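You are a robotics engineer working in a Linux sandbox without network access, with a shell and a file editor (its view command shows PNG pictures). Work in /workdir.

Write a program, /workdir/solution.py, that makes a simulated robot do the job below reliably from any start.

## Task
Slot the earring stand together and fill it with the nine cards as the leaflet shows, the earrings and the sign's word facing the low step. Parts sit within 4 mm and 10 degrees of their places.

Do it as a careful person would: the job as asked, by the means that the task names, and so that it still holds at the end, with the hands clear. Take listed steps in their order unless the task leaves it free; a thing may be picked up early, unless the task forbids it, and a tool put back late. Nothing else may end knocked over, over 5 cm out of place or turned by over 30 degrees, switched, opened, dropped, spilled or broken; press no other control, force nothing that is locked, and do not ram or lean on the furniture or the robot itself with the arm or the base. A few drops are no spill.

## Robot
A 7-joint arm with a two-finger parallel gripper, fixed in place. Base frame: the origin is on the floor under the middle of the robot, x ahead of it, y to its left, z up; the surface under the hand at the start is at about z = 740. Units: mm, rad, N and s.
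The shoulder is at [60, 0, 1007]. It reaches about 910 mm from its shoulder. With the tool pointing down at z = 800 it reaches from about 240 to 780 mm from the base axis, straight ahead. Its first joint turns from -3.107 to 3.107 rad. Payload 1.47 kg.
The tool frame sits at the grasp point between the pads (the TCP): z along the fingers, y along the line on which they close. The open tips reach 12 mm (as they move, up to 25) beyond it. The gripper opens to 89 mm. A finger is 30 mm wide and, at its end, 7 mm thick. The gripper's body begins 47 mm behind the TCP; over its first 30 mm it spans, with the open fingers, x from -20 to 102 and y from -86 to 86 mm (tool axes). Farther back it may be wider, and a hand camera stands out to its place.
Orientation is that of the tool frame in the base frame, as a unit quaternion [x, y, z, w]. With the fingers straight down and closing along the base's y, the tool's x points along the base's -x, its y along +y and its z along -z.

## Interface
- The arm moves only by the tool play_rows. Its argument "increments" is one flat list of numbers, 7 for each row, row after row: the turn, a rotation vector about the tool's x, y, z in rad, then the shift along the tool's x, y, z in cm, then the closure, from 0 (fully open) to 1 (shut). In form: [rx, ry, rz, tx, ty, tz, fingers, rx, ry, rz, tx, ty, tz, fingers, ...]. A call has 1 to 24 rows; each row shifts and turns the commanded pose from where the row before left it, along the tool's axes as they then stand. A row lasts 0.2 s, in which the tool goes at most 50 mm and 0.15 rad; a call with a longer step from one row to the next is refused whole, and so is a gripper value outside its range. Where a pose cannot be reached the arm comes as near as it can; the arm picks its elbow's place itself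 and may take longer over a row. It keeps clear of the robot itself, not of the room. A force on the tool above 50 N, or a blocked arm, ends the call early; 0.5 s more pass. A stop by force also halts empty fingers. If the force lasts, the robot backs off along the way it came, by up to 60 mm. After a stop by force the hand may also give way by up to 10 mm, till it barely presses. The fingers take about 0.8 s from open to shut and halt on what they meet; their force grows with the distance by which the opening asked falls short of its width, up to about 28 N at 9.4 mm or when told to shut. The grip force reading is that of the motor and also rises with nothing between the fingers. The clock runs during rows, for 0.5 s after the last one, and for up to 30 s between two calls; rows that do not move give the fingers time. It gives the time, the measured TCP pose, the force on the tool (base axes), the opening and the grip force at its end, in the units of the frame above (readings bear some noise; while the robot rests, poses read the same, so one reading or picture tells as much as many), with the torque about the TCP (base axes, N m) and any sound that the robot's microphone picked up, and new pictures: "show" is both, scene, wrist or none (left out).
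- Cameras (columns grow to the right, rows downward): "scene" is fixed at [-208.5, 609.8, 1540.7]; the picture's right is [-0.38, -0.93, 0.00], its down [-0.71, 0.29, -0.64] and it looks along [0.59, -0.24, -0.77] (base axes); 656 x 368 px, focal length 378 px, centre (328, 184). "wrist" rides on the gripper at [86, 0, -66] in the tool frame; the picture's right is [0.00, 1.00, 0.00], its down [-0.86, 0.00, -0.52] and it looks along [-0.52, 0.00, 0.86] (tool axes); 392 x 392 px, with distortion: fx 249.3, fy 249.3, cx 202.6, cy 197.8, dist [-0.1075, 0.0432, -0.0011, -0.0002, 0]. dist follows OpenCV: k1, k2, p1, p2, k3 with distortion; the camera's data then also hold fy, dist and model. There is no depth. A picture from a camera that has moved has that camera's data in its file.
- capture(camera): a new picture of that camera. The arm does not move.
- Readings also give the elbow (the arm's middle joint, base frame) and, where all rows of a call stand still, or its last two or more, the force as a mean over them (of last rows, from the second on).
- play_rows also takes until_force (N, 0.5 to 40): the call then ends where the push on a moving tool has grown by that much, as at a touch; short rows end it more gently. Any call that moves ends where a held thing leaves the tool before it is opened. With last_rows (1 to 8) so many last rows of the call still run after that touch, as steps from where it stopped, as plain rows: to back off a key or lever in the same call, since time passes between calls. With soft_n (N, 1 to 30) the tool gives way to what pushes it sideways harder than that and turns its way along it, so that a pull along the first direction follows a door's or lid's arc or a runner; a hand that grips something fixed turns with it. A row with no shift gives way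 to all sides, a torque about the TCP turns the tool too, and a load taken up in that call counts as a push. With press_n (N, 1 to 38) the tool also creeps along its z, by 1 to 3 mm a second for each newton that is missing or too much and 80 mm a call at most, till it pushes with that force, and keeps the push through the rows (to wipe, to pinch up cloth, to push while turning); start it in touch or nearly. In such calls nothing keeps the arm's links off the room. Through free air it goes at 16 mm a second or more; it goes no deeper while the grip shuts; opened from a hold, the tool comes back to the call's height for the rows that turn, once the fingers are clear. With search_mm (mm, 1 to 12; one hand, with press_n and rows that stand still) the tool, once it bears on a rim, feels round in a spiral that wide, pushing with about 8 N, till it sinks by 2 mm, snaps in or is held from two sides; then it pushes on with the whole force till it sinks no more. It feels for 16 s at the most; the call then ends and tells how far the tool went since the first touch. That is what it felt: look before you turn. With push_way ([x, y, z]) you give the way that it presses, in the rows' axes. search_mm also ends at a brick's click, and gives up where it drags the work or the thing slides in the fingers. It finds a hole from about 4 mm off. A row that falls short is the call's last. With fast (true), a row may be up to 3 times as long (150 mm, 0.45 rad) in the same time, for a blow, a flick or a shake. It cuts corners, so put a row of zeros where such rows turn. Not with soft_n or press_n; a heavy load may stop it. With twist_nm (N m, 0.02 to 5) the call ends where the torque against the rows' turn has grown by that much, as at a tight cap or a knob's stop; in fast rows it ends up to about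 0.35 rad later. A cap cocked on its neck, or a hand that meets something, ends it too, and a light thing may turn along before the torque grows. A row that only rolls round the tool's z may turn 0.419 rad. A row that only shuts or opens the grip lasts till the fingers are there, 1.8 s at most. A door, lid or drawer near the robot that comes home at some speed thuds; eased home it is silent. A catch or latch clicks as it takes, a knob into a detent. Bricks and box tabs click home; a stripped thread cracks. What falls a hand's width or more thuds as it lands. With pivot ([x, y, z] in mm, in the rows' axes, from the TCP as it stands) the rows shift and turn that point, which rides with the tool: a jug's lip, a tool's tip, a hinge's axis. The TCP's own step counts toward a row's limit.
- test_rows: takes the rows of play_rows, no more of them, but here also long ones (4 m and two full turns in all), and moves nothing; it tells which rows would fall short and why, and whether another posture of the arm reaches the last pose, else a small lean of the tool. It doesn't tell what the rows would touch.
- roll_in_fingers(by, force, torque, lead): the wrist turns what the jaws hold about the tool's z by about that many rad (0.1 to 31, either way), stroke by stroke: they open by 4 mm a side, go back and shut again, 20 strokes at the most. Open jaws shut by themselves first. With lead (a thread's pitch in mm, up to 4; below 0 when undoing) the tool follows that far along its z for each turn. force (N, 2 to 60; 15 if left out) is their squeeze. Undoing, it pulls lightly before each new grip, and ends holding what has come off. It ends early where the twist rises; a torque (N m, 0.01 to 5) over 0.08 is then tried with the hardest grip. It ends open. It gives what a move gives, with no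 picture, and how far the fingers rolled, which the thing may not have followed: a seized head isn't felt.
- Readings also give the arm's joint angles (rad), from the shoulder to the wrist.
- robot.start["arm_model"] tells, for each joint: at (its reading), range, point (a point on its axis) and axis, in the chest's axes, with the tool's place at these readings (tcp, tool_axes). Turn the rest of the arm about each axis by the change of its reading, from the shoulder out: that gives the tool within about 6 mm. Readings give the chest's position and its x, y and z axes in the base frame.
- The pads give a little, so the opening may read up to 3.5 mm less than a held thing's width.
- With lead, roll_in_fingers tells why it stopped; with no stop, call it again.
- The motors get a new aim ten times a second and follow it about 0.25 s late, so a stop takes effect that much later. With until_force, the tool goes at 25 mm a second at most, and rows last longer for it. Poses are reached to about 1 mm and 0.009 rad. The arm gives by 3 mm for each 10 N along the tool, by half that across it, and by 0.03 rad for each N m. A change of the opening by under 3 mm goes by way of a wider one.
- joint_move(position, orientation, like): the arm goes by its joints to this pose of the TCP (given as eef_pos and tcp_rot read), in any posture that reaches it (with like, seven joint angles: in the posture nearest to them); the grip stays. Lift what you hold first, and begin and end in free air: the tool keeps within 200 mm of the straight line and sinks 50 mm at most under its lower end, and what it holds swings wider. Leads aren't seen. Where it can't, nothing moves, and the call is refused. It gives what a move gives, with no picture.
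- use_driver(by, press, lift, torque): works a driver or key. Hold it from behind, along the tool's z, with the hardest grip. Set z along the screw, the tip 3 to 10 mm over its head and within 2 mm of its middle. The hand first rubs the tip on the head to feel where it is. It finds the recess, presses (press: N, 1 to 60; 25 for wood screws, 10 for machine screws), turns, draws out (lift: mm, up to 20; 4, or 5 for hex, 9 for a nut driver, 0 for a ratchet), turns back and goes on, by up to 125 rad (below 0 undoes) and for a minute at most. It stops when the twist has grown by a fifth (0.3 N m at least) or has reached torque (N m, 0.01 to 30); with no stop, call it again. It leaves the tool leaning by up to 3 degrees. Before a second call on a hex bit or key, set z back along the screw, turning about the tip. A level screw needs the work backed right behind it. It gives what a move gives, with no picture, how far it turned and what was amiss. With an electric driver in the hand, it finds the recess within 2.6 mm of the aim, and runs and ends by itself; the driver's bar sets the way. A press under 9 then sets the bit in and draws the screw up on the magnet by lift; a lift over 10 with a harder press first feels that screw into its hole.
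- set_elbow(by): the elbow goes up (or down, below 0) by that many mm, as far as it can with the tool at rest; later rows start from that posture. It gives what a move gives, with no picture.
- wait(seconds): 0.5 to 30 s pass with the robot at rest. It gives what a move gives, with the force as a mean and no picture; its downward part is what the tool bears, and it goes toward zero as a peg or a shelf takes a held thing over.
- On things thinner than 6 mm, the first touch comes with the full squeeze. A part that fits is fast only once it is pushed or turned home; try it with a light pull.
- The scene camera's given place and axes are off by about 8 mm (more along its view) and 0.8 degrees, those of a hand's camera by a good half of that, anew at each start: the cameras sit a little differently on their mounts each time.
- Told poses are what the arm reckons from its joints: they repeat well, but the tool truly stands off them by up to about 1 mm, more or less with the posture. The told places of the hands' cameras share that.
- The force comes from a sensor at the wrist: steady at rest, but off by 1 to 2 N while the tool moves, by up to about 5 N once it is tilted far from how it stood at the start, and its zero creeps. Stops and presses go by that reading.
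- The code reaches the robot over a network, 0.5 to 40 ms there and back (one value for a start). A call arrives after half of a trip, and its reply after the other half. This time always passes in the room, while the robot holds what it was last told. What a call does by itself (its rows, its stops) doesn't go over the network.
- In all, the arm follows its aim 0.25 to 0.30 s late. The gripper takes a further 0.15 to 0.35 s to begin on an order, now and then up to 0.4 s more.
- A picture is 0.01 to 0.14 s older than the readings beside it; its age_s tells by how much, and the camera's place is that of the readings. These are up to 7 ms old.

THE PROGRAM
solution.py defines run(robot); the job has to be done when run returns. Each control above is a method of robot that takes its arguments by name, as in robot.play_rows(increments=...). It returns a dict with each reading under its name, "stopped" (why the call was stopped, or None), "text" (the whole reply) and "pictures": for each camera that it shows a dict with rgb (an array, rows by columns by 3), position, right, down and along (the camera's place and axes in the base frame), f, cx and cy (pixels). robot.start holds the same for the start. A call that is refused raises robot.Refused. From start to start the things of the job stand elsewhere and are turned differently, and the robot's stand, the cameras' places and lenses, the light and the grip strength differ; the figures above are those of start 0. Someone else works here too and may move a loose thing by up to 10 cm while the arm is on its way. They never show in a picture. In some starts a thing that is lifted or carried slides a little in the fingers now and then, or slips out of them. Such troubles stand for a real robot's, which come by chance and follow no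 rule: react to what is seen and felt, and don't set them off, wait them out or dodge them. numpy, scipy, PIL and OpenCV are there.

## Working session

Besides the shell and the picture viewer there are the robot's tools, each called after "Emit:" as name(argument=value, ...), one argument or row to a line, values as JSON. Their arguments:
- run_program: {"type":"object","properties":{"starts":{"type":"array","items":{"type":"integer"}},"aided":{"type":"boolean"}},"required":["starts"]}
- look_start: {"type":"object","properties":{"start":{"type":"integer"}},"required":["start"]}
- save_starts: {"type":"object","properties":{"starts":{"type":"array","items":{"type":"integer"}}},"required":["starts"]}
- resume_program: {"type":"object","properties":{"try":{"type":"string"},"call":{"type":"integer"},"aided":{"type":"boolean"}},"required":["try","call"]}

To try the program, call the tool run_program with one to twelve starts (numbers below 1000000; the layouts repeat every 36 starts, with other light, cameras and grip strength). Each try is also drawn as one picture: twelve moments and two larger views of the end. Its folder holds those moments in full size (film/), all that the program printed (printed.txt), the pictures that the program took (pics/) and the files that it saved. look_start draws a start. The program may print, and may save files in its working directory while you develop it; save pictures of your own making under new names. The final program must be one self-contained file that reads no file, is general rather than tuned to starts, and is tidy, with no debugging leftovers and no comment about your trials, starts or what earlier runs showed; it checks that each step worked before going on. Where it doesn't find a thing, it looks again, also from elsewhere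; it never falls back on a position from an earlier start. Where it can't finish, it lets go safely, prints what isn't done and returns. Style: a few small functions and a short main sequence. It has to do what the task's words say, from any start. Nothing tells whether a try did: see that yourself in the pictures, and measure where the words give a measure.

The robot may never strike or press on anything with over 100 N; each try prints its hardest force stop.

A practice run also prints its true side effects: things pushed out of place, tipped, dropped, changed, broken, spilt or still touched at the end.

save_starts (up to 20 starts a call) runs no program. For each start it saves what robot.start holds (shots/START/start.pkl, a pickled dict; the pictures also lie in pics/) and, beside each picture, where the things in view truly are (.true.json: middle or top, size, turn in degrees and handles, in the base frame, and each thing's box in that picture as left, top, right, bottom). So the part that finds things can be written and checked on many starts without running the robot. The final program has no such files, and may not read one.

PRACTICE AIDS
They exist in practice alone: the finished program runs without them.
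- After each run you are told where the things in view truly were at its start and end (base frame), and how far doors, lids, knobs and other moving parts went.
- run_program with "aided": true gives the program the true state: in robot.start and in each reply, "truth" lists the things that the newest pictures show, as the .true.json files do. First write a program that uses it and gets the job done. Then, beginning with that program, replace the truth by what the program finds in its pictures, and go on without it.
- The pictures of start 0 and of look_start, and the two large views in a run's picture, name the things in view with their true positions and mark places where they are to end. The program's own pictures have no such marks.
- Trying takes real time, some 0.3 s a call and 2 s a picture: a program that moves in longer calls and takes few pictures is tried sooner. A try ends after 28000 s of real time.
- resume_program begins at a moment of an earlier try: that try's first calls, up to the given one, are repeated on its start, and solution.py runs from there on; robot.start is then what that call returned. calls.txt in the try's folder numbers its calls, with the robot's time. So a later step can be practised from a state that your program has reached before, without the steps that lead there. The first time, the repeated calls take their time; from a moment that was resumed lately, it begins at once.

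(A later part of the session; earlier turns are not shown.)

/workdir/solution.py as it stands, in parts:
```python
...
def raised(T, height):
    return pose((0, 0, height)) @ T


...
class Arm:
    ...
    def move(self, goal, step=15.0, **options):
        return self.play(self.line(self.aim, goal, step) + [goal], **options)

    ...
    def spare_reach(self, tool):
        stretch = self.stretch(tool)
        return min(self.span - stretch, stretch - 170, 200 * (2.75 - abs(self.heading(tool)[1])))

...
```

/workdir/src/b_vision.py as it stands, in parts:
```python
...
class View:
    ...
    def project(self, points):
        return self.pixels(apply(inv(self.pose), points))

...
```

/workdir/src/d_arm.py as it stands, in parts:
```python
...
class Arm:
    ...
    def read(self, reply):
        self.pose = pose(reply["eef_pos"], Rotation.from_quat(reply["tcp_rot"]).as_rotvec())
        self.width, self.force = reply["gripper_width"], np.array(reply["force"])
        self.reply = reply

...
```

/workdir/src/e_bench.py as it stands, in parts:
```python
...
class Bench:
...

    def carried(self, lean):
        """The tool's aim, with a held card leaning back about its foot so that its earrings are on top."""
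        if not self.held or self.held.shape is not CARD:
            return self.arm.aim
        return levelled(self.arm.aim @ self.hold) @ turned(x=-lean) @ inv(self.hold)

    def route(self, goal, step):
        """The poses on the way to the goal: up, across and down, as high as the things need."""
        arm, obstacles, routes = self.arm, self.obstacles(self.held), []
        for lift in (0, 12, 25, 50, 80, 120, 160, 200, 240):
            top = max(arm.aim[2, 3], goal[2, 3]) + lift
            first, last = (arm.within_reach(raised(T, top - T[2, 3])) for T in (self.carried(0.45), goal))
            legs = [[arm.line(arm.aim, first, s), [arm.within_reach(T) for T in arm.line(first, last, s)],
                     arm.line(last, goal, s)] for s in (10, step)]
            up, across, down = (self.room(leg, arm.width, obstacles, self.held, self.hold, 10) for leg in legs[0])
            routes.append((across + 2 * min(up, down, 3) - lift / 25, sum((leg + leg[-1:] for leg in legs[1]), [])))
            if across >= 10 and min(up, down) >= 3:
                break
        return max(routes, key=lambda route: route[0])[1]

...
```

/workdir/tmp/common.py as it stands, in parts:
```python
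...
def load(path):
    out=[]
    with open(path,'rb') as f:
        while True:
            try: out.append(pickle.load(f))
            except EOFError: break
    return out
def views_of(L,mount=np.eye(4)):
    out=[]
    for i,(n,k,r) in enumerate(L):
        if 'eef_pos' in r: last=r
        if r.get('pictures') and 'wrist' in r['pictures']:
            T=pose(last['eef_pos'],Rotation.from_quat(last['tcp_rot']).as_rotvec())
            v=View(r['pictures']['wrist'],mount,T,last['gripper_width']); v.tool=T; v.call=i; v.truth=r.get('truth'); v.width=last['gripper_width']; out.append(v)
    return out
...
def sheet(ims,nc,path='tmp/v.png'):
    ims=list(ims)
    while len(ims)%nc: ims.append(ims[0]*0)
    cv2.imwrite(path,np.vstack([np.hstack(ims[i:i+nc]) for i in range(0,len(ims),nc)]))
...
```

```bash
cd /workdir && cat src/f_survey.py; cat src/g_hand.py
```

```text
# ---------------------------------------------------------------- finding the parts

WORK_AREA = (-440, 500, -260, 190)


def lay_out(bench, board):
    """Expect the parts in the board's holders."""
    bench.board.pose = board
    bench.sign.pose = board @ pose((*SIGN_HOLDER, 0))
    for side, (x, y) in zip(bench.sides, SIDE_HOLDERS):
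        side.pose = board @ pose((x, y, 14), (0, 0, np.pi / 2))
    for card, (x, y) in zip(bench.cards, CARD_HOLDERS):
        card.pose = board @ pose((x, y + 0.4, 6), (0.14, 0, 0))


def find_board(bench):
    scene = View(bench.arm.robot.start["pictures"]["scene"])
    for x, guess in itertools.product((20, -60, 100), board_guesses([scene], TABLE + BOARD_THICKNESS)):
        lay_out(bench, guess)
        view = bench.look_from(bench.over(x, -30, 260, 180, 0.3))
        bench.mat = mat_colour(view, guess)
        place, = bench.places([view], walnut, (220, 160), 18, (-270, 270, -220, 200), 1, solids_of([]))
        T, score = fit(BASE, place, [view], solids_of([]), (5, 5, 8, 0.012, 0.012, 0.025))
        if score > SEEN:
            bench.base.pose = raised(levelled(T), place[2, 3] - T[2, 3])
            lay_out(bench, raised(bench.base.pose, -18))
            return view
    raise Trouble("the board was not found")


def find_mount(bench, views):
    """Work out how the camera really sits on the hand, from its pictures of the board and the base."""
    sightings = []
    for view, part in itertools.product(views, (bench.board, bench.base)):
        blocks = bench.others(part, bench.board)
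        T, score = fit(part.shape, part.pose, [view], blocks, (8, 8, 8, 0.012, 0.012, 0.015))
        sightings += [(part, view, T, blocks)] * int(score > 0.55)
    mount, (board, bench.base.pose) = calibrate(sightings, [bench.board, bench.base])
    lay_out(bench, board)
    for view in views:
        view.pose = view.told @ mount
    bench.arm.mount = mount @ centring(views)
    note("mount", (twist(mount) * K).round(2), (twist(bench.arm.mount) * K).round(2), len(sightings))


def name_cards(bench, above):
    fronts = [bench.look_from(bench.over(-250, y - 20, 105, 255, -0.2)) for y in (-150, -95, -40)]
    for card in bench.cards:
        bench.refit(card, [above] + fronts, (1, 1, 1, 0.04, 0.005, 0.01))
    table = [[likeness(other.name, card.pose, [fronts[i // 3]], bench.mat, bench.others(card))
              for i, card in enumerate(bench.cards)] for other in bench.cards]
    poses = [bench.cards[i].pose for i in linear_sum_assignment(table, maximize=True)[1]]
    note("cards", linear_sum_assignment(table, maximize=True)[1], np.max(table, 1).round(2))
    for card, T in zip(bench.cards, poses):
        card.pose = T


def upper_face(T):
    """The quarter turns about its x that bring a lying part's frame nearest to upright."""
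    return int(np.rint(np.arctan2(-T[2, 1], T[2, 2]) / (np.pi / 2))) % 4


def settled(bench, T):
    """A rail that lies well within the mat lies flat on it."""
    x, y, z = apply(inv(bench.board.pose), T[:3, 3])
    face = turned(x=upper_face(T) * np.pi / 2)
    if abs(x) < 350 and abs(y + 25) < 145 and z < 15 and abs(T[2, 0]) < 0.04:
        return levelled(T @ face) @ inv(face)
    return T


def fit_rail(bench, guess, views, blocks):
    rolls = [guess @ turned(x=roll) for roll in np.arange(8) * np.pi / 4]
    T, score = best_fit(RAIL, rolls, views, blocks, (8, 3, 5, 0.15, 0.03, 0.025))
    return settled(bench, T), score


def walnut_share(bench, T, views, blocks):
    """How much of a rail's length at T shows walnut."""
    strip = ground_map(views, raised(T @ turned(x=upper_face(T) * np.pi / 2), 4), (-90, 91, -6, 7), 12,
                       lambda view: walnut(*log_colours(view, bench.mat)), blocks)
    return np.sum(strip > 0.15) / max(np.sum(strip >= 0), 8)


def find_rails(bench, views, heights=(12,)):
    """Give the rails whose place isn't known the likeliest places in the pictures."""
    for rail in [rail for rail in bench.rails if rail.pose is None]:
        blocks = bench.others()
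        places = [raised(T, -5) for height in heights
                  for T in bench.places(views, walnut, (200, 24), height, WORK_AREA, 2, blocks)]
        found = [fit_rail(bench, T, views, blocks) for T in places
                 if clearance(solids(T, RAIL.boxes), solids_of(bench.rails)) > -8]
        found = [(score * walnut_share(bench, T, views, blocks), T) for T, score in found]
        merit, T = max(found, key=lambda f: f[0], default=(0, None))
        note("rail", round(merit, 2))
        rail.pose = T if merit > 0.25 else None


def inspect_rail(bench, rail):
    """Look at a rail from both of its sides to see which way up it lies."""
    across = levelled(rail.pose)[:3, 1]
    bench.arm.grip(OPEN)
    views = [bench.look_at(rail.pose[:3, 3], (0, 0, 1) + side * across, 210) for side in (0.45, -0.45)]
    T, score = fit_rail(bench, rail.pose, views, bench.others(rail))
    note("inspect", round(score, 2), (twist(inv(rail.pose) @ T) * K).round(1), upper_face(T))
    rail.pose = T if score > SEEN and walnut_share(bench, T, views, bench.others(rail)) > 0.8 else None


def see_stand(bench, view, guesses, sigma):
    """Move the base and what is seated on it to where the picture shows them."""
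    stand = [part for part in bench.parts if part.seated]
    frame = [part for part in stand if part.shape is not CARD]
    T, score = best_fit(joined(frame), guesses, [view], bench.others(*frame), sigma)
    if score > 0.45:
        moved = T @ inv(bench.base.pose)
        for part in stand:
            part.pose = moved @ part.pose
    return score > 0.45


def find_stand(bench):
    """Search for a base that is no longer where it was."""
    for stop in [(20, -40, 330, 180, 0.4), (0, -80, 330, 90, 0.3), (100, -40, 330, 150, 0.3)]:
        view = bench.look_from(bench.over(*stop))
        places = bench.places([view], walnut, (220, 160), 18, (-270, 270, -220, 200), 3, solids_of([]))
        places = [T @ turned(z=np.pi * (T[:3, 0] @ bench.base.pose[:3, 0] < 0)) for T in places]
        if see_stand(bench, view, places + [levelled(bench.base.pose)], (8, 8, 1, 0.002, 0.002, 0.05)):
            return
    raise Trouble("the stand was not found")


def survey(bench):
    bench.arm.grip(0)
    views = [find_board(bench)]
    for stop in [(270, -40, 260, 180, 0.5), (330, -80, 260, 110, 0.4), (0, -50, 140, 90, 0.15),
                 (40, -20, 130, 180, 0.5), (-60, -20, 130, 180, -0.25), (-230, -80, 200, 180, 0.4)]:
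        views.append(bench.look_from(bench.over(*stop)))
    find_mount(bench, views)
    bench.arm.grip(OPEN)
    name_cards(bench, views[-1])
    bench.refit(bench.sign, views, (8, 1, 0.5, 0.01, 0.003, 0.01))
    for side in bench.sides:
        bench.refit(side, views, (1, 1, 0.5, 0.01, 0.005, 0.01))
    find_rails(bench, views[:3])


def find_again(bench, part):
    """Search for a part that is not where it was expected."""
    bench.arm.grip(OPEN)
    near = bench.base.pose[:3, 3] if part.last_seen is None else part.last_seen[:3, 3]
    x, y, _ = apply(inv(bench.board.pose), near)
    views = [bench.look_from(bench.over(x + 30, y - 20, 260, 180, 0.45))]
    for stop in [(x, y - 60, 260, 90, 0.45), (280, -60, 260, 150, 0.45), (20, -40, 280, 180, 0.4),
                 (-230, -60, 260, 180, 0.45)]:
        views.append(bench.look_from(bench.over(*stop)))
        if part.shape is RAIL:
            find_rails(bench, views, (12, 30, 55, 85))
        if part.pose is not None:
            return
    raise GiveUp("it was not found")


# ---------------------------------------------------------------- handling

class GiveUp(Exception):
    pass


class Grip:
    """A way to hold a part: the tool's pose in the part's frame before and after the fingers shut."""

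    def __init__(self, cost, before, after, approach, thickness, opening):
        self.cost, self.before, self.after = cost, before, after
        self.approach, self.thickness, self.opening = approach, thickness, opening


def grips(spots, top, low, thickness, gaps, leans=(0,), hinge=0.0, face=np.eye(4), extra=0.0):
    """Grips from above at spots along x, with the fingers from the height top down to low."""
    pitches = (0, 0.15, -0.15, 0.3, -0.3, 0.45, -0.45, 0.6, -0.6)
    for x, side, pitch, lean, gap in itertools.product(spots, (0, np.pi), pitches, leans, gaps):
        corner = 16 * abs(np.sin(pitch))
        tool = pose((x, 0, low + corner), (0, 0, side)) @ DOWN @ turned(y=pitch) @ pose((0, 0, -fingertip(thickness)))
        leaning = pose((0, 0, hinge), (lean, 0, 0)) @ pose((0, 0, -hinge))
        cost = extra + abs(x - spots[0]) / 60 + abs(pitch - 0.04) + 4 * abs(lean) + 0.3 * (gap != gaps[0])
        if top - low - corner > 4:
            yield Grip(cost, face @ leaning @ tool, face @ tool, pose(face[:3, 2] * (top - low + 15)),
                       thickness, thickness + 2 * gap)


def grips_on(shape, T):
    along, leans = (0, 18, -18, 36, -36, 54, -54), (0, 0.2, -0.2)
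    if shape is SIDE:
        return grips([62], 173.5, 138, 6, [10])
    if shape is CARD:
        return grips([0], 56, 40, 2, [8])
    if shape is SIGN:
        return grips(along[:5], 42, 17, 4, [10], (0, 0.07, -0.07, 0.14, -0.14), 6)
    turns = upper_face(T)
    face = turned(x=turns * np.pi / 2)
    top, thickness = (12, 18) if turns % 2 else (9, 24)
    shallow = grips(along, top, top - 5.5, thickness, [4], face=face, extra=0.4)
    if turns == 0:
        low = min(-6 + 14 * abs(T[2, 1]), 0)
        return [*grips(along, top, low, thickness, [6, 3.5], leans, low), *shallow]
    return [*grips(along, top, top - 9, thickness, [4], leans, top - 9, face), *shallow]


DEPTH = {SIDE: 11.5, RAIL: 11, CARD: 9, SIGN: 24}
PLAY = {SIDE: (1.5, 1, 0.5, 0.012, 0.003, 0.008), RAIL: (3, 3, 1, 0.005, 0.005, 0.02),
        CARD: (1.2, 1, 0.5, 0.045, 0.004, 0.01), SIGN: (6, 1, 0.5, 0.02, 0.003, 0.008)}


def target(part):
    """Where the part is to sit, by the parts that bear it."""
    left, right = (apply(s.pose @ inv(s.place) @ part.place, (x, 0, 0))
                   for s, x in ((part.supports[0], -SIDE_X), (part.supports[-1], SIDE_X)))
    return pose((left + right) / 2, (0, 0, np.arctan2(*(right - left)[1::-1])))


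def plan(bench, shape, start, goals, obstacles):
    """The cheapest grip and goal with room and reach at both ends, as (cost, grip, goal)."""
    arm, best = bench.arm, (3.0, None, None)
    for grip, goal in itertools.product(sorted(grips_on(shape, start), key=lambda g: g.cost), goals):
        if grip.cost > best[0]:
            break
        tools = [start @ grip.before, start @ grip.approach @ grip.before,
                 goal @ grip.after, raised(goal @ grip.after, DEPTH[shape] + 12)]
        spare = min(arm.spare_reach(tool) for tool in tools)
        first, last = arm.heading(tools[0])[1], arm.heading(tools[2])[1]
        cost = grip.cost + 0.02 * max(25 - spare, 0) + 0.02 * abs(first - 0.3) + 0.04 * abs(last - first)
        if spare > 4 and cost < best[0]:
            gap = min(bench.room(tools, grip.opening, obstacles, enough=3),
                      clearance(np.concatenate([solids(tool, BODY) for tool in tools]), obstacles, 8) - 5)
            best = min(best, (cost + max(2.5 - gap, 0), grip, goal), key=lambda option: option[0])
    return best


def both_ways(part, goal):
    return [goal, goal @ turned(z=np.pi)] if part.shape is RAIL else [goal]


def lose(bench, part):
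    part.last_seen, part.pose, part.seated = part.pose, None, False
    raise Trouble("it is not where it was expected")


def pick(bench, part, grip):
    arm = bench.arm
    arm.grip(grip.opening)
    view = bench.look_from(part.pose @ grip.approach @ grip.before)
    seen = bench.refit(part, [view], PLAY[part.shape])
    if part.shape is RAIL and not (seen and walnut_share(bench, part.pose, [view], bench.others(part)) > 0.7):
        lose(bench, part)
    grasp = part.pose @ grip.before
    arm.move(arm.within_reach(part.pose @ grip.approach @ grip.before))
    if not arm.move(grasp, 4, until_force=6) and np.linalg.norm((arm.pose - grasp)[:3, 3]) > 3:
        arm.move(part.pose @ grip.approach @ grip.before)
        lose(bench, part)
    arm.grip(0)
    note("gripped", part.name, arm.width, arm.force, arm.reply["gripper_force"], round(grip.cost, 2))
    if not 0.5 * grip.thickness < arm.width < 1.2 * grip.thickness + 1.5:
        arm.grip(grip.opening)
        arm.move(part.pose @ grip.approach @ grip.before)
        lose(bench, part)
    bench.held, bench.hold = part, untwist(twist(inv(arm.pose) @ grasp) * (1, 0, 1, 0, 1, 0)) @ inv(grip.after)
    bench.origin = arm.pose
    lifts = [raised(T, 20) for T in (bench.carried(0.3), bench.carried(0.15), bench.carried(0), arm.aim)]
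    if not arm.move(max(lifts, key=lambda T: min(arm.spare_reach(T), 8)), 4, until_force=15):
        raise Trouble("it did not come free")


def see_hold(bench, view):
    """Measure how far a held rail or side has slid or swung. Cards and the sign show too little."""
    part = bench.held
    if part.shape in (RAIL, SIDE):
        shape, sigma = (RAIL, (1, 0.4, 1.5, 0.003, 0.008, 0.003)) if part.shape is RAIL else \
            (SIDE_FOOT, (0.3, 0.2, 0.3, 0.001, 0.008, 0.001))
        pads = pose(apply(inv(bench.hold), (0, 0, 15)))
        options = [view], bench.others(part), sigma, pads[:3, 3]
        firm, firm_score = fit(shape, part.pose, *options)
        swings = [part.pose @ pads @ turned(y=0.02 * k) @ inv(pads) for k in range(-6, 7)]
        slid, slid_score = best_fit(shape, swings, *options)
        note("hold", part.name, round(firm_score, 2), round(slid_score, 2), (twist(inv(part.pose) @ (slid if slid_score > firm_score + 0.1 else firm)) * K).round(1))
        bench.hold = inv(bench.arm.pose) @ (slid if slid_score > firm_score + 0.1 else firm)


def line_up(bench, part):
    """Hold the part over its place and measure both. Gives the tool's pose that seats it."""
    for _ in range(4):
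        above = raised(target(part) @ inv(bench.hold), DEPTH[part.shape] + 12)
        if np.linalg.norm((above - bench.arm.aim)[:2, 3]) > 15:
            bench.travel(above)
        else:
            bench.arm.move(above, 5)
        view = bench.arm.look()
        see_hold(bench, view)
        if not see_stand(bench, view, [levelled(bench.base.pose)], NUDGED):
            find_stand(bench)
            continue
        for support in part.supports:
            bench.refit(support, [view], (0.4, 0.4, 0.3, 0.005, 0.002, 0.003))
        home = target(part) @ inv(bench.hold)
        if np.linalg.norm((home - above)[:2, 3]) < 8:
            return home
    raise Trouble("it could not be lined up")


def push_home(arm, home):
    """Go down gently until the part bears. Gives how far short of home it stays."""
    short = np.inf
    for force in (4, 5, 6, 6):
        arm.move(raised(home, -2.5), 1.5, until_force=force)
        before, short = short, arm.pose[2, 3] - home[2, 3]
        if short < 2 or short > before - 0.5:
            break
    return short


def let_go(bench, grip, rest):
    """Open the fingers and draw them off the part, which is then expected at the pose rest."""
    arm, part = bench.arm, bench.held
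    back = (arm.aim @ bench.hold)[:3, :3] @ grip.approach[:3, 3]
    arm.grip(grip.opening)
    bench.held, part.pose = None, rest
    arm.move(arm.within_reach(pose(1.3 * back) @ arm.aim), 8)


def insert(bench, part, grip):
    """Feel the part into its slot. It is in when it sinks to its home, or well below the rim."""
    arm, depth = bench.arm, DEPTH[part.shape]
    rim = depth
    for x, y in [(0, 0), (0, 0), (2.5, 0), (-2.5, 0), (0, 2), (0, -2), (5, 0), (-5, 0), (0, 0)]:
        home = line_up(bench, part)
        home = pose(target(part)[:3, :3] @ (x, y, 0)) @ home
        arm.move(raised(home, depth + 5), 4, until_force=6)
        short = push_home(arm, home)
        note("inserted", part.name, (x, y), round(short, 1), arm.force)
        if arm.width < 0.5 * grip.thickness:
            raise Trouble("it slipped out")
        if part.shape is CARD:
            rim = max(rim, short)
        if short < rim - depth + 4:
            return let_go(bench, grip, target(part))
        arm.move(raised(arm.aim, max(rim - short, 0) + 10), 4)
    raise Trouble("it did not go in")


def check_seat(bench, part):
    """See that the part sits in its place."""
    for toward in (None, (0, -0.4, 1), (-0.4, -0.1, 1)):
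        middle = apply(part.pose, part.shape.corners.mean(0))
        view = bench.look_at(middle, bench.base.pose[:3, :3] @ toward, 220) if toward else bench.arm.look()
        see_stand(bench, view, [levelled(bench.base.pose)], NUDGED)
        leans = (0.16, 0.08, 0, -0.14) if part.shape is CARD else (0,)
        T, score = best_fit(part.shape, [target(part) @ turned(x=lean) for lean in leans], [view],
                            bench.others(part), (0.7, 0.7, 1.5, 0.02, 0.012, 0.006))
        miss = np.linalg.norm((T - target(part))[:3, 3]) + SIDE_X * abs(T[2, 0])
        note("check", part.name, round(score, 2), (twist(inv(target(part)) @ T) * K).round(1))
        if score > SEEN and miss < 3.5:
            part.pose, part.seated = target(part) @ turned(x=leans[0]), True
            return
    lose(bench, part)


def plan_move(bench, rail, obstacles):
    """A grip and a free spot for a rail, where it stands upright or tips toward that."""
    turns = upper_face(rail.pose)
    roll, rest = [(0, 0), (-0.62, 0), (-2.0, -np.pi / 2), (0.62, 0)][turns]
    lowest = 12 * abs(np.sin(roll)) + 9 * abs(np.cos(roll))
    spots = [(x, y) for x in (245, 0, 130) for y in (-125, -70, -150, -100, -45)]
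    for drop, (x, y) in itertools.product((0.5, 6, 12, 20) if turns else (0.5,), spots):
        goals = [T @ turned(x=roll) for T in both_ways(rail, bench.board.pose @ pose((x, y, lowest + drop)))]
        if clearance(solids(goals[0], RAIL.boxes), solids_of([p for p in bench.parts[1:] if p is not rail])) > 22:
            _, grip, goal = plan(bench, RAIL, rail.pose, goals, obstacles)
            if grip:
                return grip, goal, raised(goal @ turned(x=rest - roll), 10 - lowest - drop)
    return None, None, None


def move_rail(bench, rail):
    """Lay a rail where it can be gripped for its seat. False if that can't be done now."""
    obstacles = bench.obstacles(rail)
    if not plan(bench, RAIL, rail.pose, [rail.pose], obstacles)[1]:
        return False
    grip, goal, rest = plan_move(bench, rail, obstacles)
    if not grip:
        return False
    pick(bench, rail, grip)
    bench.travel(raised(goal @ inv(bench.hold), 15))
    bench.arm.move(goal @ inv(bench.hold), 2, until_force=4)
    let_go(bench, grip, rest)
    inspect_rail(bench, rail)
    return True


def free_rails(bench):
    """Move the rails that the sides would shut in."""
    for rail in bench.rails:
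        if rail.pose is None:
            find_again(bench, rail)
        later = np.concatenate([bench.obstacles(rail, *bench.sides)]
                               + [solids(target(side), SIDE.boxes) for side in bench.sides])
        if not plan(bench, RAIL, rail.pose, [rail.pose], later)[0] < 0.8 and \
                plan(bench, RAIL, rail.pose, [rail.pose], bench.obstacles(rail, *bench.sides))[0] < \
                plan(bench, RAIL, rail.pose, [rail.pose], later)[0] - 0.3:
            move_rail(bench, rail)


def choose_rail(bench, rail):
    """Of the loose rails, take the handiest one for this seat, and see that it lies right."""
    loose = [other for other in bench.rails if other.pose is not None and not other.seated]
    handiest = min(loose, key=lambda other: upper_face(other.pose) % 2
                   + plan(bench, RAIL, other.pose, [other.pose], bench.obstacles(other))[0])
    rail.pose, handiest.pose = handiest.pose, rail.pose
    if rail.last_seen is not None or rail.pose[2, 2] < 1 - 1e-9:
        rail.last_seen = rail.pose
        inspect_rail(bench, rail)
    for _ in range(4):
        if rail.pose is None:
            raise Trouble("it was not seen")
        goals = both_ways(rail, target(rail))
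        if upper_face(rail.pose) == 0 and plan(bench, RAIL, rail.pose, goals, bench.obstacles(rail))[0] < 1.5:
            return
        if not move_rail(bench, rail):
            return


def recover(bench):
    """Leave the hand empty and clear: put back what it still holds."""
    arm, part = bench.arm, bench.held
    if part and arm.width > 1:
        bench.travel(raised(bench.origin, 25))
        arm.move(bench.origin, 2, until_force=5)
        part.pose, bench.held = arm.pose @ bench.hold, None
        arm.grip(arm.width + 10)
    elif part:
        part.last_seen, part.pose, bench.held = arm.pose @ bench.hold, None, None
    arm.move(arm.within_reach(raised(arm.aim, 45)), 10)


def put_in(bench, part):
    if part.shape is SIDE:
        free_rails(bench)
    if part.pose is None:
        find_again(bench, part)
    if part.shape is RAIL:
        choose_rail(bench, part)
    _, grip, goal = plan(bench, part.shape, part.pose, both_ways(part, target(part)), bench.obstacles(part))
    if not grip:
        raise Trouble("there is no room to grip it")
    flip = inv(target(part)) @ goal
    pick(bench, part, grip)
    bench.hold = bench.hold @ flip
    insert(bench, part, grip)
    check_seat(bench, part)


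def run(robot):
    bench = Bench(robot)
    try:
        survey(bench)
        for part in bench.parts[2:]:
            for _ in range(4):
                try:
                    if not part.seated:
                        put_in(bench, part)
                except Trouble as trouble:
                    print(f"{part.name}: {trouble}")
                    recover(bench)
                except GiveUp as trouble:
                    print(f"{part.name}: {trouble}")
                    break
            if not part.seated and part.shape in (SIDE, RAIL):
                break
    except (Trouble, GiveUp) as trouble:
        print(trouble)
    bench.arm.move(bench.arm.within_reach(raised(bench.arm.aim, 60)))
    missing = [part.name for part in bench.parts[2:] if not part.seated]
    print("Not done: " + ", ".join(missing) if missing else "The stand is complete.")
```

```bash
cd /workdir && for d in runs/015_*; do echo $d; ls $d | head -30 | tr '\n' ' '; echo; grep -h -E "^(SLIP|FALLEN)" $d/notes.txt | cut -c1-150; done; cat tmp/slip.py tmp/x2.py tmp/dbg.py; cat tmp/sum.sh; cat tmp/common.py; cat tmp/t13.py
```

```text
runs/015_start44
calls.txt film film.png fits.pkl log.pkl notes.txt pics printed.txt solution.py state_101_yellow_disc.pkl state_126_teal_disc.pkl state_188_teal_drop.pkl state_253_yellow_bar.pkl state_275_sign.pkl 
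runs/015_start46
calls.txt film film.png fits.pkl log.pkl notes.txt pics printed.txt solution.py state_103_yellow_disc.pkl state_142_red_disc.pkl state_178_yellow_drop.pkl state_217_teal_bar.pkl state_274_sign.pkl 
runs/015_start48
calls.txt film film.png fits.pkl log.pkl notes.txt pics printed.txt solution.py state_126_teal_disc.pkl state_152_red_disc.pkl state_179_red_drop.pkl state_206_yellow_drop.pkl state_288_sign.pkl 
runs/015_start57
calls.txt film film.png fits.pkl log.pkl notes.txt pics printed.txt solution.py state_147_red_drop.pkl state_170_yellow_drop.pkl state_207_teal_bar.pkl state_231_red_bar.pkl state_270_sign.pkl 

# ---- practice harness: let a part go in mid-carry
import os as _os
_slipped = set()
_play0 = Arm.play
def _play(self, path, **options):
    p = _bench.held
    if p and not options and p.name in _SLIP and p.name not in _slipped and len(path) > 7:
        _slipped.add(p.name)
        k = _SLIP[p.name] if _SLIP[p.name] is not None else int(_rng.integers(0, min(len(path) - 2, 19 if _rng.random() < 0.35 else 10)))
        poses = [self.aim] + path[:k + 4]
        steps = [twist(inv(a) @ b) for a, b in zip(poses, poses[1:])]
        rows = [float(v) for i, s in enumerate(steps) for v in (*s[3:], *s[:3] / 10, 1.0 if i < k else 1 - (self.width + 4) / OPEN)]
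        self.robot.play_rows(increments=rows)
        self.read(dict(self.robot.play_rows(increments=[0, 0, 0, 0, 0, 0, 1.0] * 3), stopped='the held thing left the tool'))
        self.aim, self.doubt = self.pose, 25 * self.SCATTER
        note('SLIP', p.name, k, len(path), self.width)
        return False
    return _play0(self, path, **options)
Arm.play = _play
_run1 = run
def run(robot):
    global _rng, _SLIP
    _rng = np.random.default_rng(int(robot.start['pictures']['scene']['rgb'].sum()))
    _SLIP = _choose(_rng)
    _run1(robot)
def save_state(tag):
    b = _bench
    _pickle.dump(dict(n=_rec.n, mount=b.arm.mount, mat=b.mat, closure=b.arm.closure, parts=[(p.pose, p.seated, p.last_seen) for p in b.parts]), open(f'state_{_rec.n}_{tag.replace(" ", "_")}.pkl', 'wb'))
_recover0 = recover
def recover(bench):
    p = bench.held
    _recover0(bench)
    if p: save_state(p.name)
def _choose(rng):
    names = [n for row in LEAFLET for n in row[::-1]]
    return {n: None for n in list(rng.permutation(names)[:4]) + ['sign']}
_find0 = find_again
def find_again(bench, part):
    if part.shape is RAIL: return _find0(bench, part)
    bench.arm.grip(OPEN)
    x, y, _ = apply(inv(bench.board.pose), part.last_seen[:3, 3]); truth = []
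    for stop in [(x - 10, y - 20, 240, 180, 0.45), (x - 40, y - 70, 240, 250, 0.3)]:
        bench.look_from(bench.over(*stop)); truth += _rec.last.get('truth') or []
    key = part.name if part.shape is CARD else part.name.split()[-1]
    t = [t for t in truth if key in t['name'] and (part.shape is not SIDE or t['tilt'] > 3)]
    if t:
        note('FALLEN', part.name, apply(inv(bench.board.pose), t[0]['centre']).round(), t[0]['yaw'], t[0]['tilt'], t[0]['centre'])
        if t[0]['centre'][2] > 730:
            for d in [(0, 0.1, 1), (-0.5, -0.3, 1), (0.4, -0.5, 1)]:
                try: bench.look_at(t[0]['centre'] + _rng.normal(size=3) * 4, bench.board.pose[:3, :3] @ d, 170 if part.shape is CARD else 250)
                except Trouble: pass
    else: note('FALLEN', part.name, 'unseen')
    raise GiveUp('x')


import pickle as _pickle
K = np.array([1, 1, 1, 57.3, 57.3, 57.3])
_notes = None
def note(*a):
    print(_rec.n, *a, file=_notes, flush=True)
class _Rec:
    def __init__(s, r):
        s._r = r; s.start = r.start; s.Refused = r.Refused; s._f = open('log.pkl', 'wb'); _pickle.dump(('start', {}, r.start), s._f); s.n = 0
        s.fits = open('fits.pkl', 'wb')
    def __getattr__(s, name):
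        def call(**kw):
            try:
                out = getattr(s._r, name)(**kw)
            except s.Refused as e:
                note('   # REFUSED', name, e); s.n += 1; _pickle.dump((name, kw, {'refused': str(e)}), s._f); raise
            s.n += 1
            _pickle.dump((name, kw, out), s._f); s._f.flush(); s.last = out
            extra = [l for l in out['text'].split('\n') if l.split(':')[0] not in ('time','eef_pos','tcp_rot','force','moment','gripper_width','gripper_force','joint angles','elbow','chest position','chest axes',"joints allow a turn about the tool's z of",'taken','mean force')]
            extra = [l[:110] for l in extra if 'as much as was asked' not in l]
            if extra: note('   #', name, out.get('time'), extra)
            if name == 'capture' and out.get('truth') and _bench.held:
                p = _bench.held; T = _bench.arm.pose @ _bench.hold; c = apply(T, (p.shape.corners.min(0) + p.shape.corners.max(0)) / 2)
                key = p.name if p.shape is CARD else p.name.split()[-1]
                x = min([x for x in out['truth'] if key in x['name']], key=lambda x: np.linalg.norm(x['centre'] - c), default=None)
                if x: note('  held truth', p.name, (T[:3, :3].T @ (x['centre'] - c)).round(1), x['tilt'], round(np.degrees(np.arccos(min(T[2, 2], 1))), 1))
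            return out
        return call
_names = {id(SIDE_FOOT): 'SIDE', id(BASE): 'BASE', id(SIDE): 'SIDE', id(RAIL): 'RAIL', id(SIGN): 'SIGN', id(CARD): 'CARD', id(BOARD): 'BOARD'}
_fit = fit
def fit(shape, guess, views, blocks, sigma, pivot=(0, 0, 0), *a, **k):
    import sys
    T, score = _fit(shape, guess, views, blocks, sigma, pivot, *a, **k)
    f = sys._getframe(1); who = f.f_code.co_name
    while who in ('refit', '<listcomp>', '<genexpr>', 'best_fit'): f = f.f_back; who = f.f_code.co_name
    nm = _names.get(id(shape), 'STAND')
    _pickle.dump(dict(n=_rec.n, who=who, shape=nm, geom=(shape.edges, shape.boxes) if nm == 'STAND' else None, guess=guess, T=T, score=score, views=[(v.call, v.pose) for v in views], blocks=blocks.astype('f4'), sigma=sigma, pivot=pivot, mat=_bench.mat, board=_bench.board.pose), _rec.fits); _rec.fits.flush()
    if who not in ('find_mount', 'fit_rail', 'name_cards', 'check_seat', 'survey', 'see_hold'):
        note('  fit', who, nm, round(score, 2), (twist(inv(guess @ pose(pivot)) @ T @ pose(pivot)) * K).round(1))
    return T, score
_look = Arm.look
def _look2(self):
    v = _look(self); v.call = _rec.n; return v
Arm.look = _look2
_binit = Bench.__init__
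def _binit2(self, robot):
    global _bench
    _binit(self, robot); _bench = self
Bench.__init__ = _binit2
_tinit = Trouble.__init__
Trouble.__init__ = lambda s, *a: (note('TROUBLE', *a), _tinit(s, *a))[1]
_run = run
def run(robot):
    global _rec, _notes
    np.set_printoptions(suppress=True, linewidth=200)
    _notes = open('notes.txt', 'w')
    _rec = _Rec(robot)
    _run(_rec)
# short summary of the runs given
for d in "$@"; do echo "== $d"; grep -E "TROUBLE|#" $d/notes.txt | grep -v "push on the tool" | cut -c1-170 | head -8
grep "inserted" $d/notes.txt | awk '{for(i=1;i<=NF;i++) if($i ~ /\)$/) {v=$(i+1)}; if (v>2.2) print}' | cut -c1-100 | head -6
grep " hold " $d/notes.txt | awk '$6>$5+0.1' | cut -c1-100 | head -4
grep " check " $d/notes.txt | sed 's/\[/ /' | awk '{for(i=1;i<=NF;i++) if($i ~ /^0\.[0-9]+$/) {v=$i; break}; if (v<0.53) print}' | cut -c1-100 | head -4
done
import pickle,time,json,glob,sys,os
exec(''.join(open(f).read() for f in sorted(glob.glob('/workdir/src/[a-y]_*.py'))))
np.set_printoptions(suppress=True,linewidth=200)
def true_board(s):
    t=json.load(open(f'/workdir/shots/{s%36}/pics/000_scene.true.json'))['things']
    sg=[x for x in t if 'sign' in x['name']][0]
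    R=turned(z=np.radians(sg['yaw']))
    return pose(np.array(sg['centre'])-apply(R,[-240,65,21]))@R

def load(path):
    out=[]
    with open(path,'rb') as f:
        while True:
            try: out.append(pickle.load(f))
            except EOFError: break
    return out
def views_of(L,mount=np.eye(4)):
    out=[]
    for i,(n,k,r) in enumerate(L):
        if 'eef_pos' in r: last=r
        if r.get('pictures') and 'wrist' in r['pictures']:
            T=pose(last['eef_pos'],Rotation.from_quat(last['tcp_rot']).as_rotvec())
            v=View(r['pictures']['wrist'],mount,T,last['gripper_width']); v.tool=T; v.call=i; v.truth=r.get('truth'); v.width=last['gripper_width']; out.append(v)
    return out
def draw(v,items,sc=1.7,blocks=None,flip=True):
    im=cv2.resize(v.rgb[...,::-1].astype('u1'),None,fx=sc,fy=sc,interpolation=cv2.INTER_CUBIC)
    for it in items:
        shape,T=it[:2]; col=it[2] if len(it)>2 else (0,0,255)
        bl=np.concatenate([np.zeros((0,5,3))]+[solids(o[1],o[0].boxes) for o in items if o is not it]) if blocks is None else blocks
        for u in Trace(v,shape,T,bl,2).uv: cv2.circle(im,tuple(np.rint(((u+.5)*sc-.5)*16).astype(int)),12,col,-1,cv2.LINE_AA,4)
    return np.ascontiguousarray(im[::-1,::-1]) if flip else im
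def sheet(ims,nc,path='tmp/v.png'):
    ims=list(ims)
    while len(ims)%nc: ims.append(ims[0]*0)
    cv2.imwrite(path,np.vstack([np.hstack(ims[i:i+nc]) for i in range(0,len(ims),nc)]))
SH={'BASE':BASE,'SIDE':SIDE,'RAIL':RAIL,'SIGN':SIGN,'CARD':CARD,'BOARD':BOARD}
_cache={}
def run_data(d):
    if d not in _cache:
        _cache.clear()
        L=load(f'{d}/log.pkl'); F=load(f'{d}/fits.pkl')
        for f in F:
            f['sh']=SH.get(f['shape']) or Shape([f['geom'][0]],f['geom'][1])
        _cache[d]=(L,F)
    return _cache[d]
def view_at(L,i,P=None):
    last=[r for n,k,r in L[:i+1] if 'eef_pos' in r][-1]
    T=pose(last['eef_pos'],Rotation.from_quat(last['tcp_rot']).as_rotvec())
    v=View(L[i][2]['pictures']['wrist'],np.eye(4),T,last['gripper_width']); v.tool=T; v.call=i; v.truth=L[i][2].get('truth'); v.width=last['gripper_width']
    if P is not None: v.pose=P
    return v
exec(open('tmp/common.py').read())
ims=[]
for d,name,first in (('runs/012_start20','red drop',229),('runs/012_start17','yellow drop',186)):
    s=int(d.split('start')[1]); TB=true_board(s); L=load(d+'/log.pkl')
    vs=[v for v in views_of(L) if v.call>first]
    x=[x for v in vs for x in v.truth if name in x['name']][0]; print(x,apply(inv(TB),x['centre']))
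    for v in (vs[0],vs[1],vs[-1]):
        u=v.project([x['centre']])[0]
        im=cv2.getRectSubPix(v.rgb[...,::-1].astype('u1'),(130,130),tuple(map(float,u)))
        ims.append(cv2.resize(im,None,fx=3,fy=3,interpolation=cv2.INTER_CUBIC))
sheet(ims,3)
```

```bash
cd /workdir && for d in runs/015_*; do echo $d; grep -h -E " (SLIP|FALLEN) " $d/notes.txt | cut -c1-150; done; sh tmp/sum.sh runs/015_* | grep -v "#" | grep -v TROUBLE | cut -c1-120
```

```text
runs/015_start44
100 SLIP yellow disc 3 23 0.0
106 FALLEN yellow disc [-309. -148.   16.] -45.0 90 [2.0, 589.0, 769.0]
125 SLIP teal disc 0 15 0.0
131 FALLEN teal disc [-185.  -66.   11.] -45.0 90 [147.0, 559.0, 764.0]
187 SLIP teal drop 9 19 0.0
193 FALLEN teal drop [-133.  -95.    6.] 6.0 101 [164.0, 502.0, 759.0]
252 SLIP yellow bar 0 18 0.0
258 FALLEN yellow bar [-265. -191.   -2.] -69.0 112 [3.0, 527.0, 751.0]
274 SLIP sign 6 23 0.0
280 FALLEN sign [-234.   30.    1.] -45.0 90 [181.0, 661.0, 754.0]
runs/015_start46
102 SLIP yellow disc 1 22 0.0
108 FALLEN yellow disc [-284. -202.   -8.] -46.0 104 [-17.0, 602.0, 745.0]
141 SLIP red disc 9 15 0.0
147 FALLEN red disc [-70. -44.  71.] -45.0 51 [246.0, 563.0, 824.0]
177 SLIP yellow drop 8 17 0.0
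183 FALLEN yellow drop [-76. -56.  62.] -41.0 90 [233.0, 559.0, 815.0]
216 SLIP teal bar 1 23 0.0
222 FALLEN teal bar [-228.  -78.   13.] -45.0 55 [110.0, 651.0, 766.0]
273 SLIP sign 3 23 0.0
279 FALLEN sign [-237.   58.   34.] -44.0 0 [200.0, 753.0, 787.0]
runs/015_start48
125 SLIP teal disc 8 15 0.0
131 FALLEN teal disc [-55. -39.  71.] -45.0 41 [331.0, 416.0, 824.0]
151 SLIP red disc 8 18 0.0
157 FALLEN red disc [ -93. -101.    8.] -48.0 111 [260.0, 399.0, 761.0]
178 SLIP red drop 5 19 0.0
184 FALLEN red drop [-156.  -81.   13.] -49.0 61 [230.0, 457.0, 766.0]
205 SLIP yellow drop 12 18 0.0
211 FALLEN yellow drop [  8. -41.  67.] -130.0 86 [374.0, 370.0, 820.0]
287 SLIP sign 2 23 0.0
293 FALLEN sign [-242.   42.   10.] -45.0 116 [256.0, 605.0, 763.0]
runs/015_start57
146 SLIP red drop 2 19 0.0
152 FALLEN red drop [-191. -111.   15.] -45.0 130 [78.0, 566.0, 768.0]
169 SLIP yellow drop 10 18 0.0
175 FALLEN yellow drop [-42.  -9.  20.] 19.0 101 [255.0, 532.0, 773.0]
206 SLIP teal bar 12 22 0.0
212 FALLEN teal bar [-57. -32.  45.] -45.0 16 [228.0, 527.0, 798.0]
230 SLIP red bar 9 23 0.0
236 FALLEN red bar [-146.  -56.   13.] -111.0 90 [148.0, 573.0, 766.0]
269 SLIP sign 6 23 0.0
277 FALLEN sign [-236.   53.   34.] -45.0 0 [162.0, 714.0, 787.0]
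== runs/015_start44
217 inserted teal bar (0, 0) 8.3 [0.  0.1 1.2]
== runs/015_start46
90 inserted top rail (0, 0) 3.5 [-0.4 -1.1  0.9]
242 inserted red bar (0, 0) 7.4 [-0.1 -0.6 -0.3]
66 check low rail 0.52   0.3  0.3  0.2 -0.1  0.1  0.1]
93 check top rail 0.52   0.1 -1.1  1.4  0.9  0.  -0. ]
== runs/015_start48
108 inserted yellow disc (0, 0) 6.8 [-0.8 -0.8  0.7]
== runs/015_start57
```

```bash
cd /workdir && cat > tmp/t14.py <<'E'
exec(open('tmp/common.py').read())
import re
ims=[]
for d in sys.argv[2:]:
    L=load(d+'/log.pkl'); V={v.call:v for v in views_of(L)}
    for l in open(d+'/notes.txt'):
        m=re.match(r'(\d+) FALLEN (.*?) \[(.*?)\] (\S+) (\S+) (\[.*\])',l)
        if not m: continue
        n=int(m[1]); c=np.array(eval(m[6]))
        vs=[V[k] for k in sorted(V) if k>n][:3]
        for v in [vs[int(i)] for i in sys.argv[1]]:
            u=v.project([c])[0]; w=160 if m[2] not in('sign','left side','right side') else 300
            im=cv2.getRectSubPix(v.rgb[...,::-1].astype('u1'),(w,w),tuple(map(float,u)))
            im=cv2.resize(im,(300,300),interpolation=cv2.INTER_CUBIC)
            cv2.putText(im,f'{d[-2:]}:{n} {m[2]} {m[5]}',(3,14),0,0.5,(0,255,0),1)
            ims.append(im)
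sheet(ims,5)
E
python tmp/t14.py 0 runs/015_*
```

```text
(no output)
```

View /workdir/tmp/v.png

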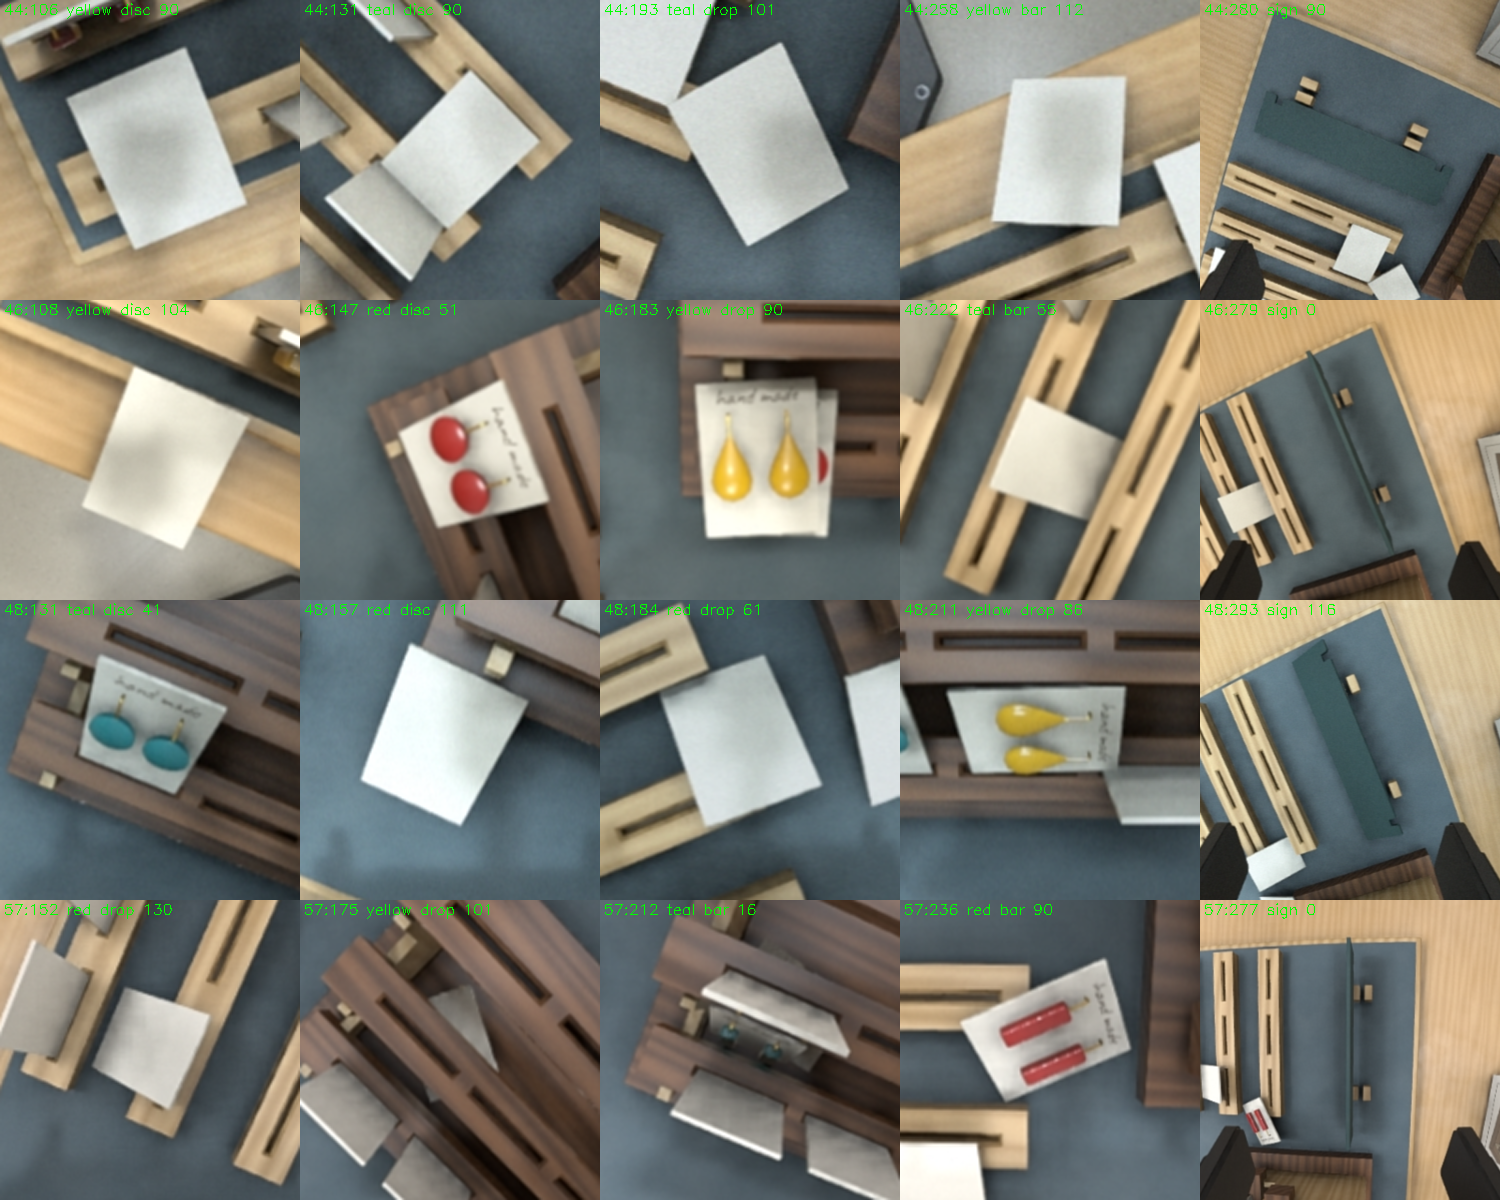

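```bash
cd /workdir && cp -r src tmp/src_v15 && python - <<'E'
import re
p='src/e_bench.py'; s=open(p).read()
a=s.index('    def carried'); b=s.index('    def route')
s=s[:a]+s[b:]
s=s.replace('(self.carried(0.45), goal)','(arm.aim, goal)')
open(p,'w').write(s)
p='src/g_hand.py'; s=open(p).read()
s=s.replace('''    lifts = [raised(T, 20) for T in (bench.carried(0.3), bench.carried(0.15), bench.carried(0), arm.aim)]
    if not arm.move(max(lifts, key=lambda T: min(arm.spare_reach(T), 8)), 4, until_force=15):''','''    if not arm.move(raised(arm.aim, 20), 4, until_force=15):''')
open(p,'w').write(s)
E
cat > tmp/x3.py <<'E'
def _choose(rng):
    return {['left side', 'right side'][int(rng.integers(2))]: None}
E
sed -n '/^_find0/,$p' tmp/x2.py >> tmp/x3.py
cat src/*.py tmp/dbg.py tmp/slip.py tmp/x3.py > solution.py; python -c "
import json
for t in json.load(open('shots/0/pics/000_scene.true.json'))['things']: print({k:v for k,v in t.items() if k!='box'})" | cut -c1-220 | awk 'NR<9 || NR>15'
```

```text
{'name': 'stepped side', 'centre': [575.0, 370.0, 847.0], 'size': [6.0, 146.0, 185.0], 'yaw': -45.0, 'tilt': 0, 'foot_top_z': [755.0, 940.0]}
{'name': 'stepped side', 'centre': [639.0, 306.0, 847.0], 'size': [6.0, 146.0, 185.0], 'yaw': -45.0, 'tilt': 0, 'foot_top_z': [755.0, 940.0]}
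{'name': 'slotted rail', 'centre': [405.0, 197.0, 758.0], 'size': [200.0, 24.0, 18.0], 'yaw': 143.0, 'tilt': 21, 'foot_top_z': [740.0, 776.0]}
{'name': 'red disc earring card', 'centre': [148.0, 579.0, 786.0], 'size': [42.0, 7.0, 56.0], 'yaw': -45.0, 'tilt': 7, 'foot_top_z': [757.0, 814.0]}
{'name': 'teal disc earring card', 'centre': [231.0, 574.0, 786.0], 'size': [42.0, 7.0, 56.0], 'yaw': -45.0, 'tilt': 7, 'foot_top_z': [757.0, 814.0]}
{'name': 'yellow disc earring card', 'centre': [65.0, 584.0, 786.0], 'size': [42.0, 7.0, 56.0], 'yaw': -45.0, 'tilt': 7, 'foot_top_z': [757.0, 814.0]}
{'name': 'slotted rail', 'centre': [494.0, 226.0, 761.0], 'size': [200.0, 24.0, 18.0], 'yaw': -45.0, 'tilt': 0, 'foot_top_z': [752.0, 770.0]}
{'name': 'teal drop earring card', 'centre': [143.0, 662.0, 786.0], 'size': [42.0, 8.0, 56.0], 'yaw': -45.0, 'tilt': 7, 'foot_top_z': [757.0, 814.0]}
{'name': 'earring stand base', 'centre': [396.0, 474.0, 761.0], 'size': [220.0, 160.0, 18.0], 'yaw': -45.0, 'tilt': 0, 'foot_top_z': [752.0, 770.0]}
```

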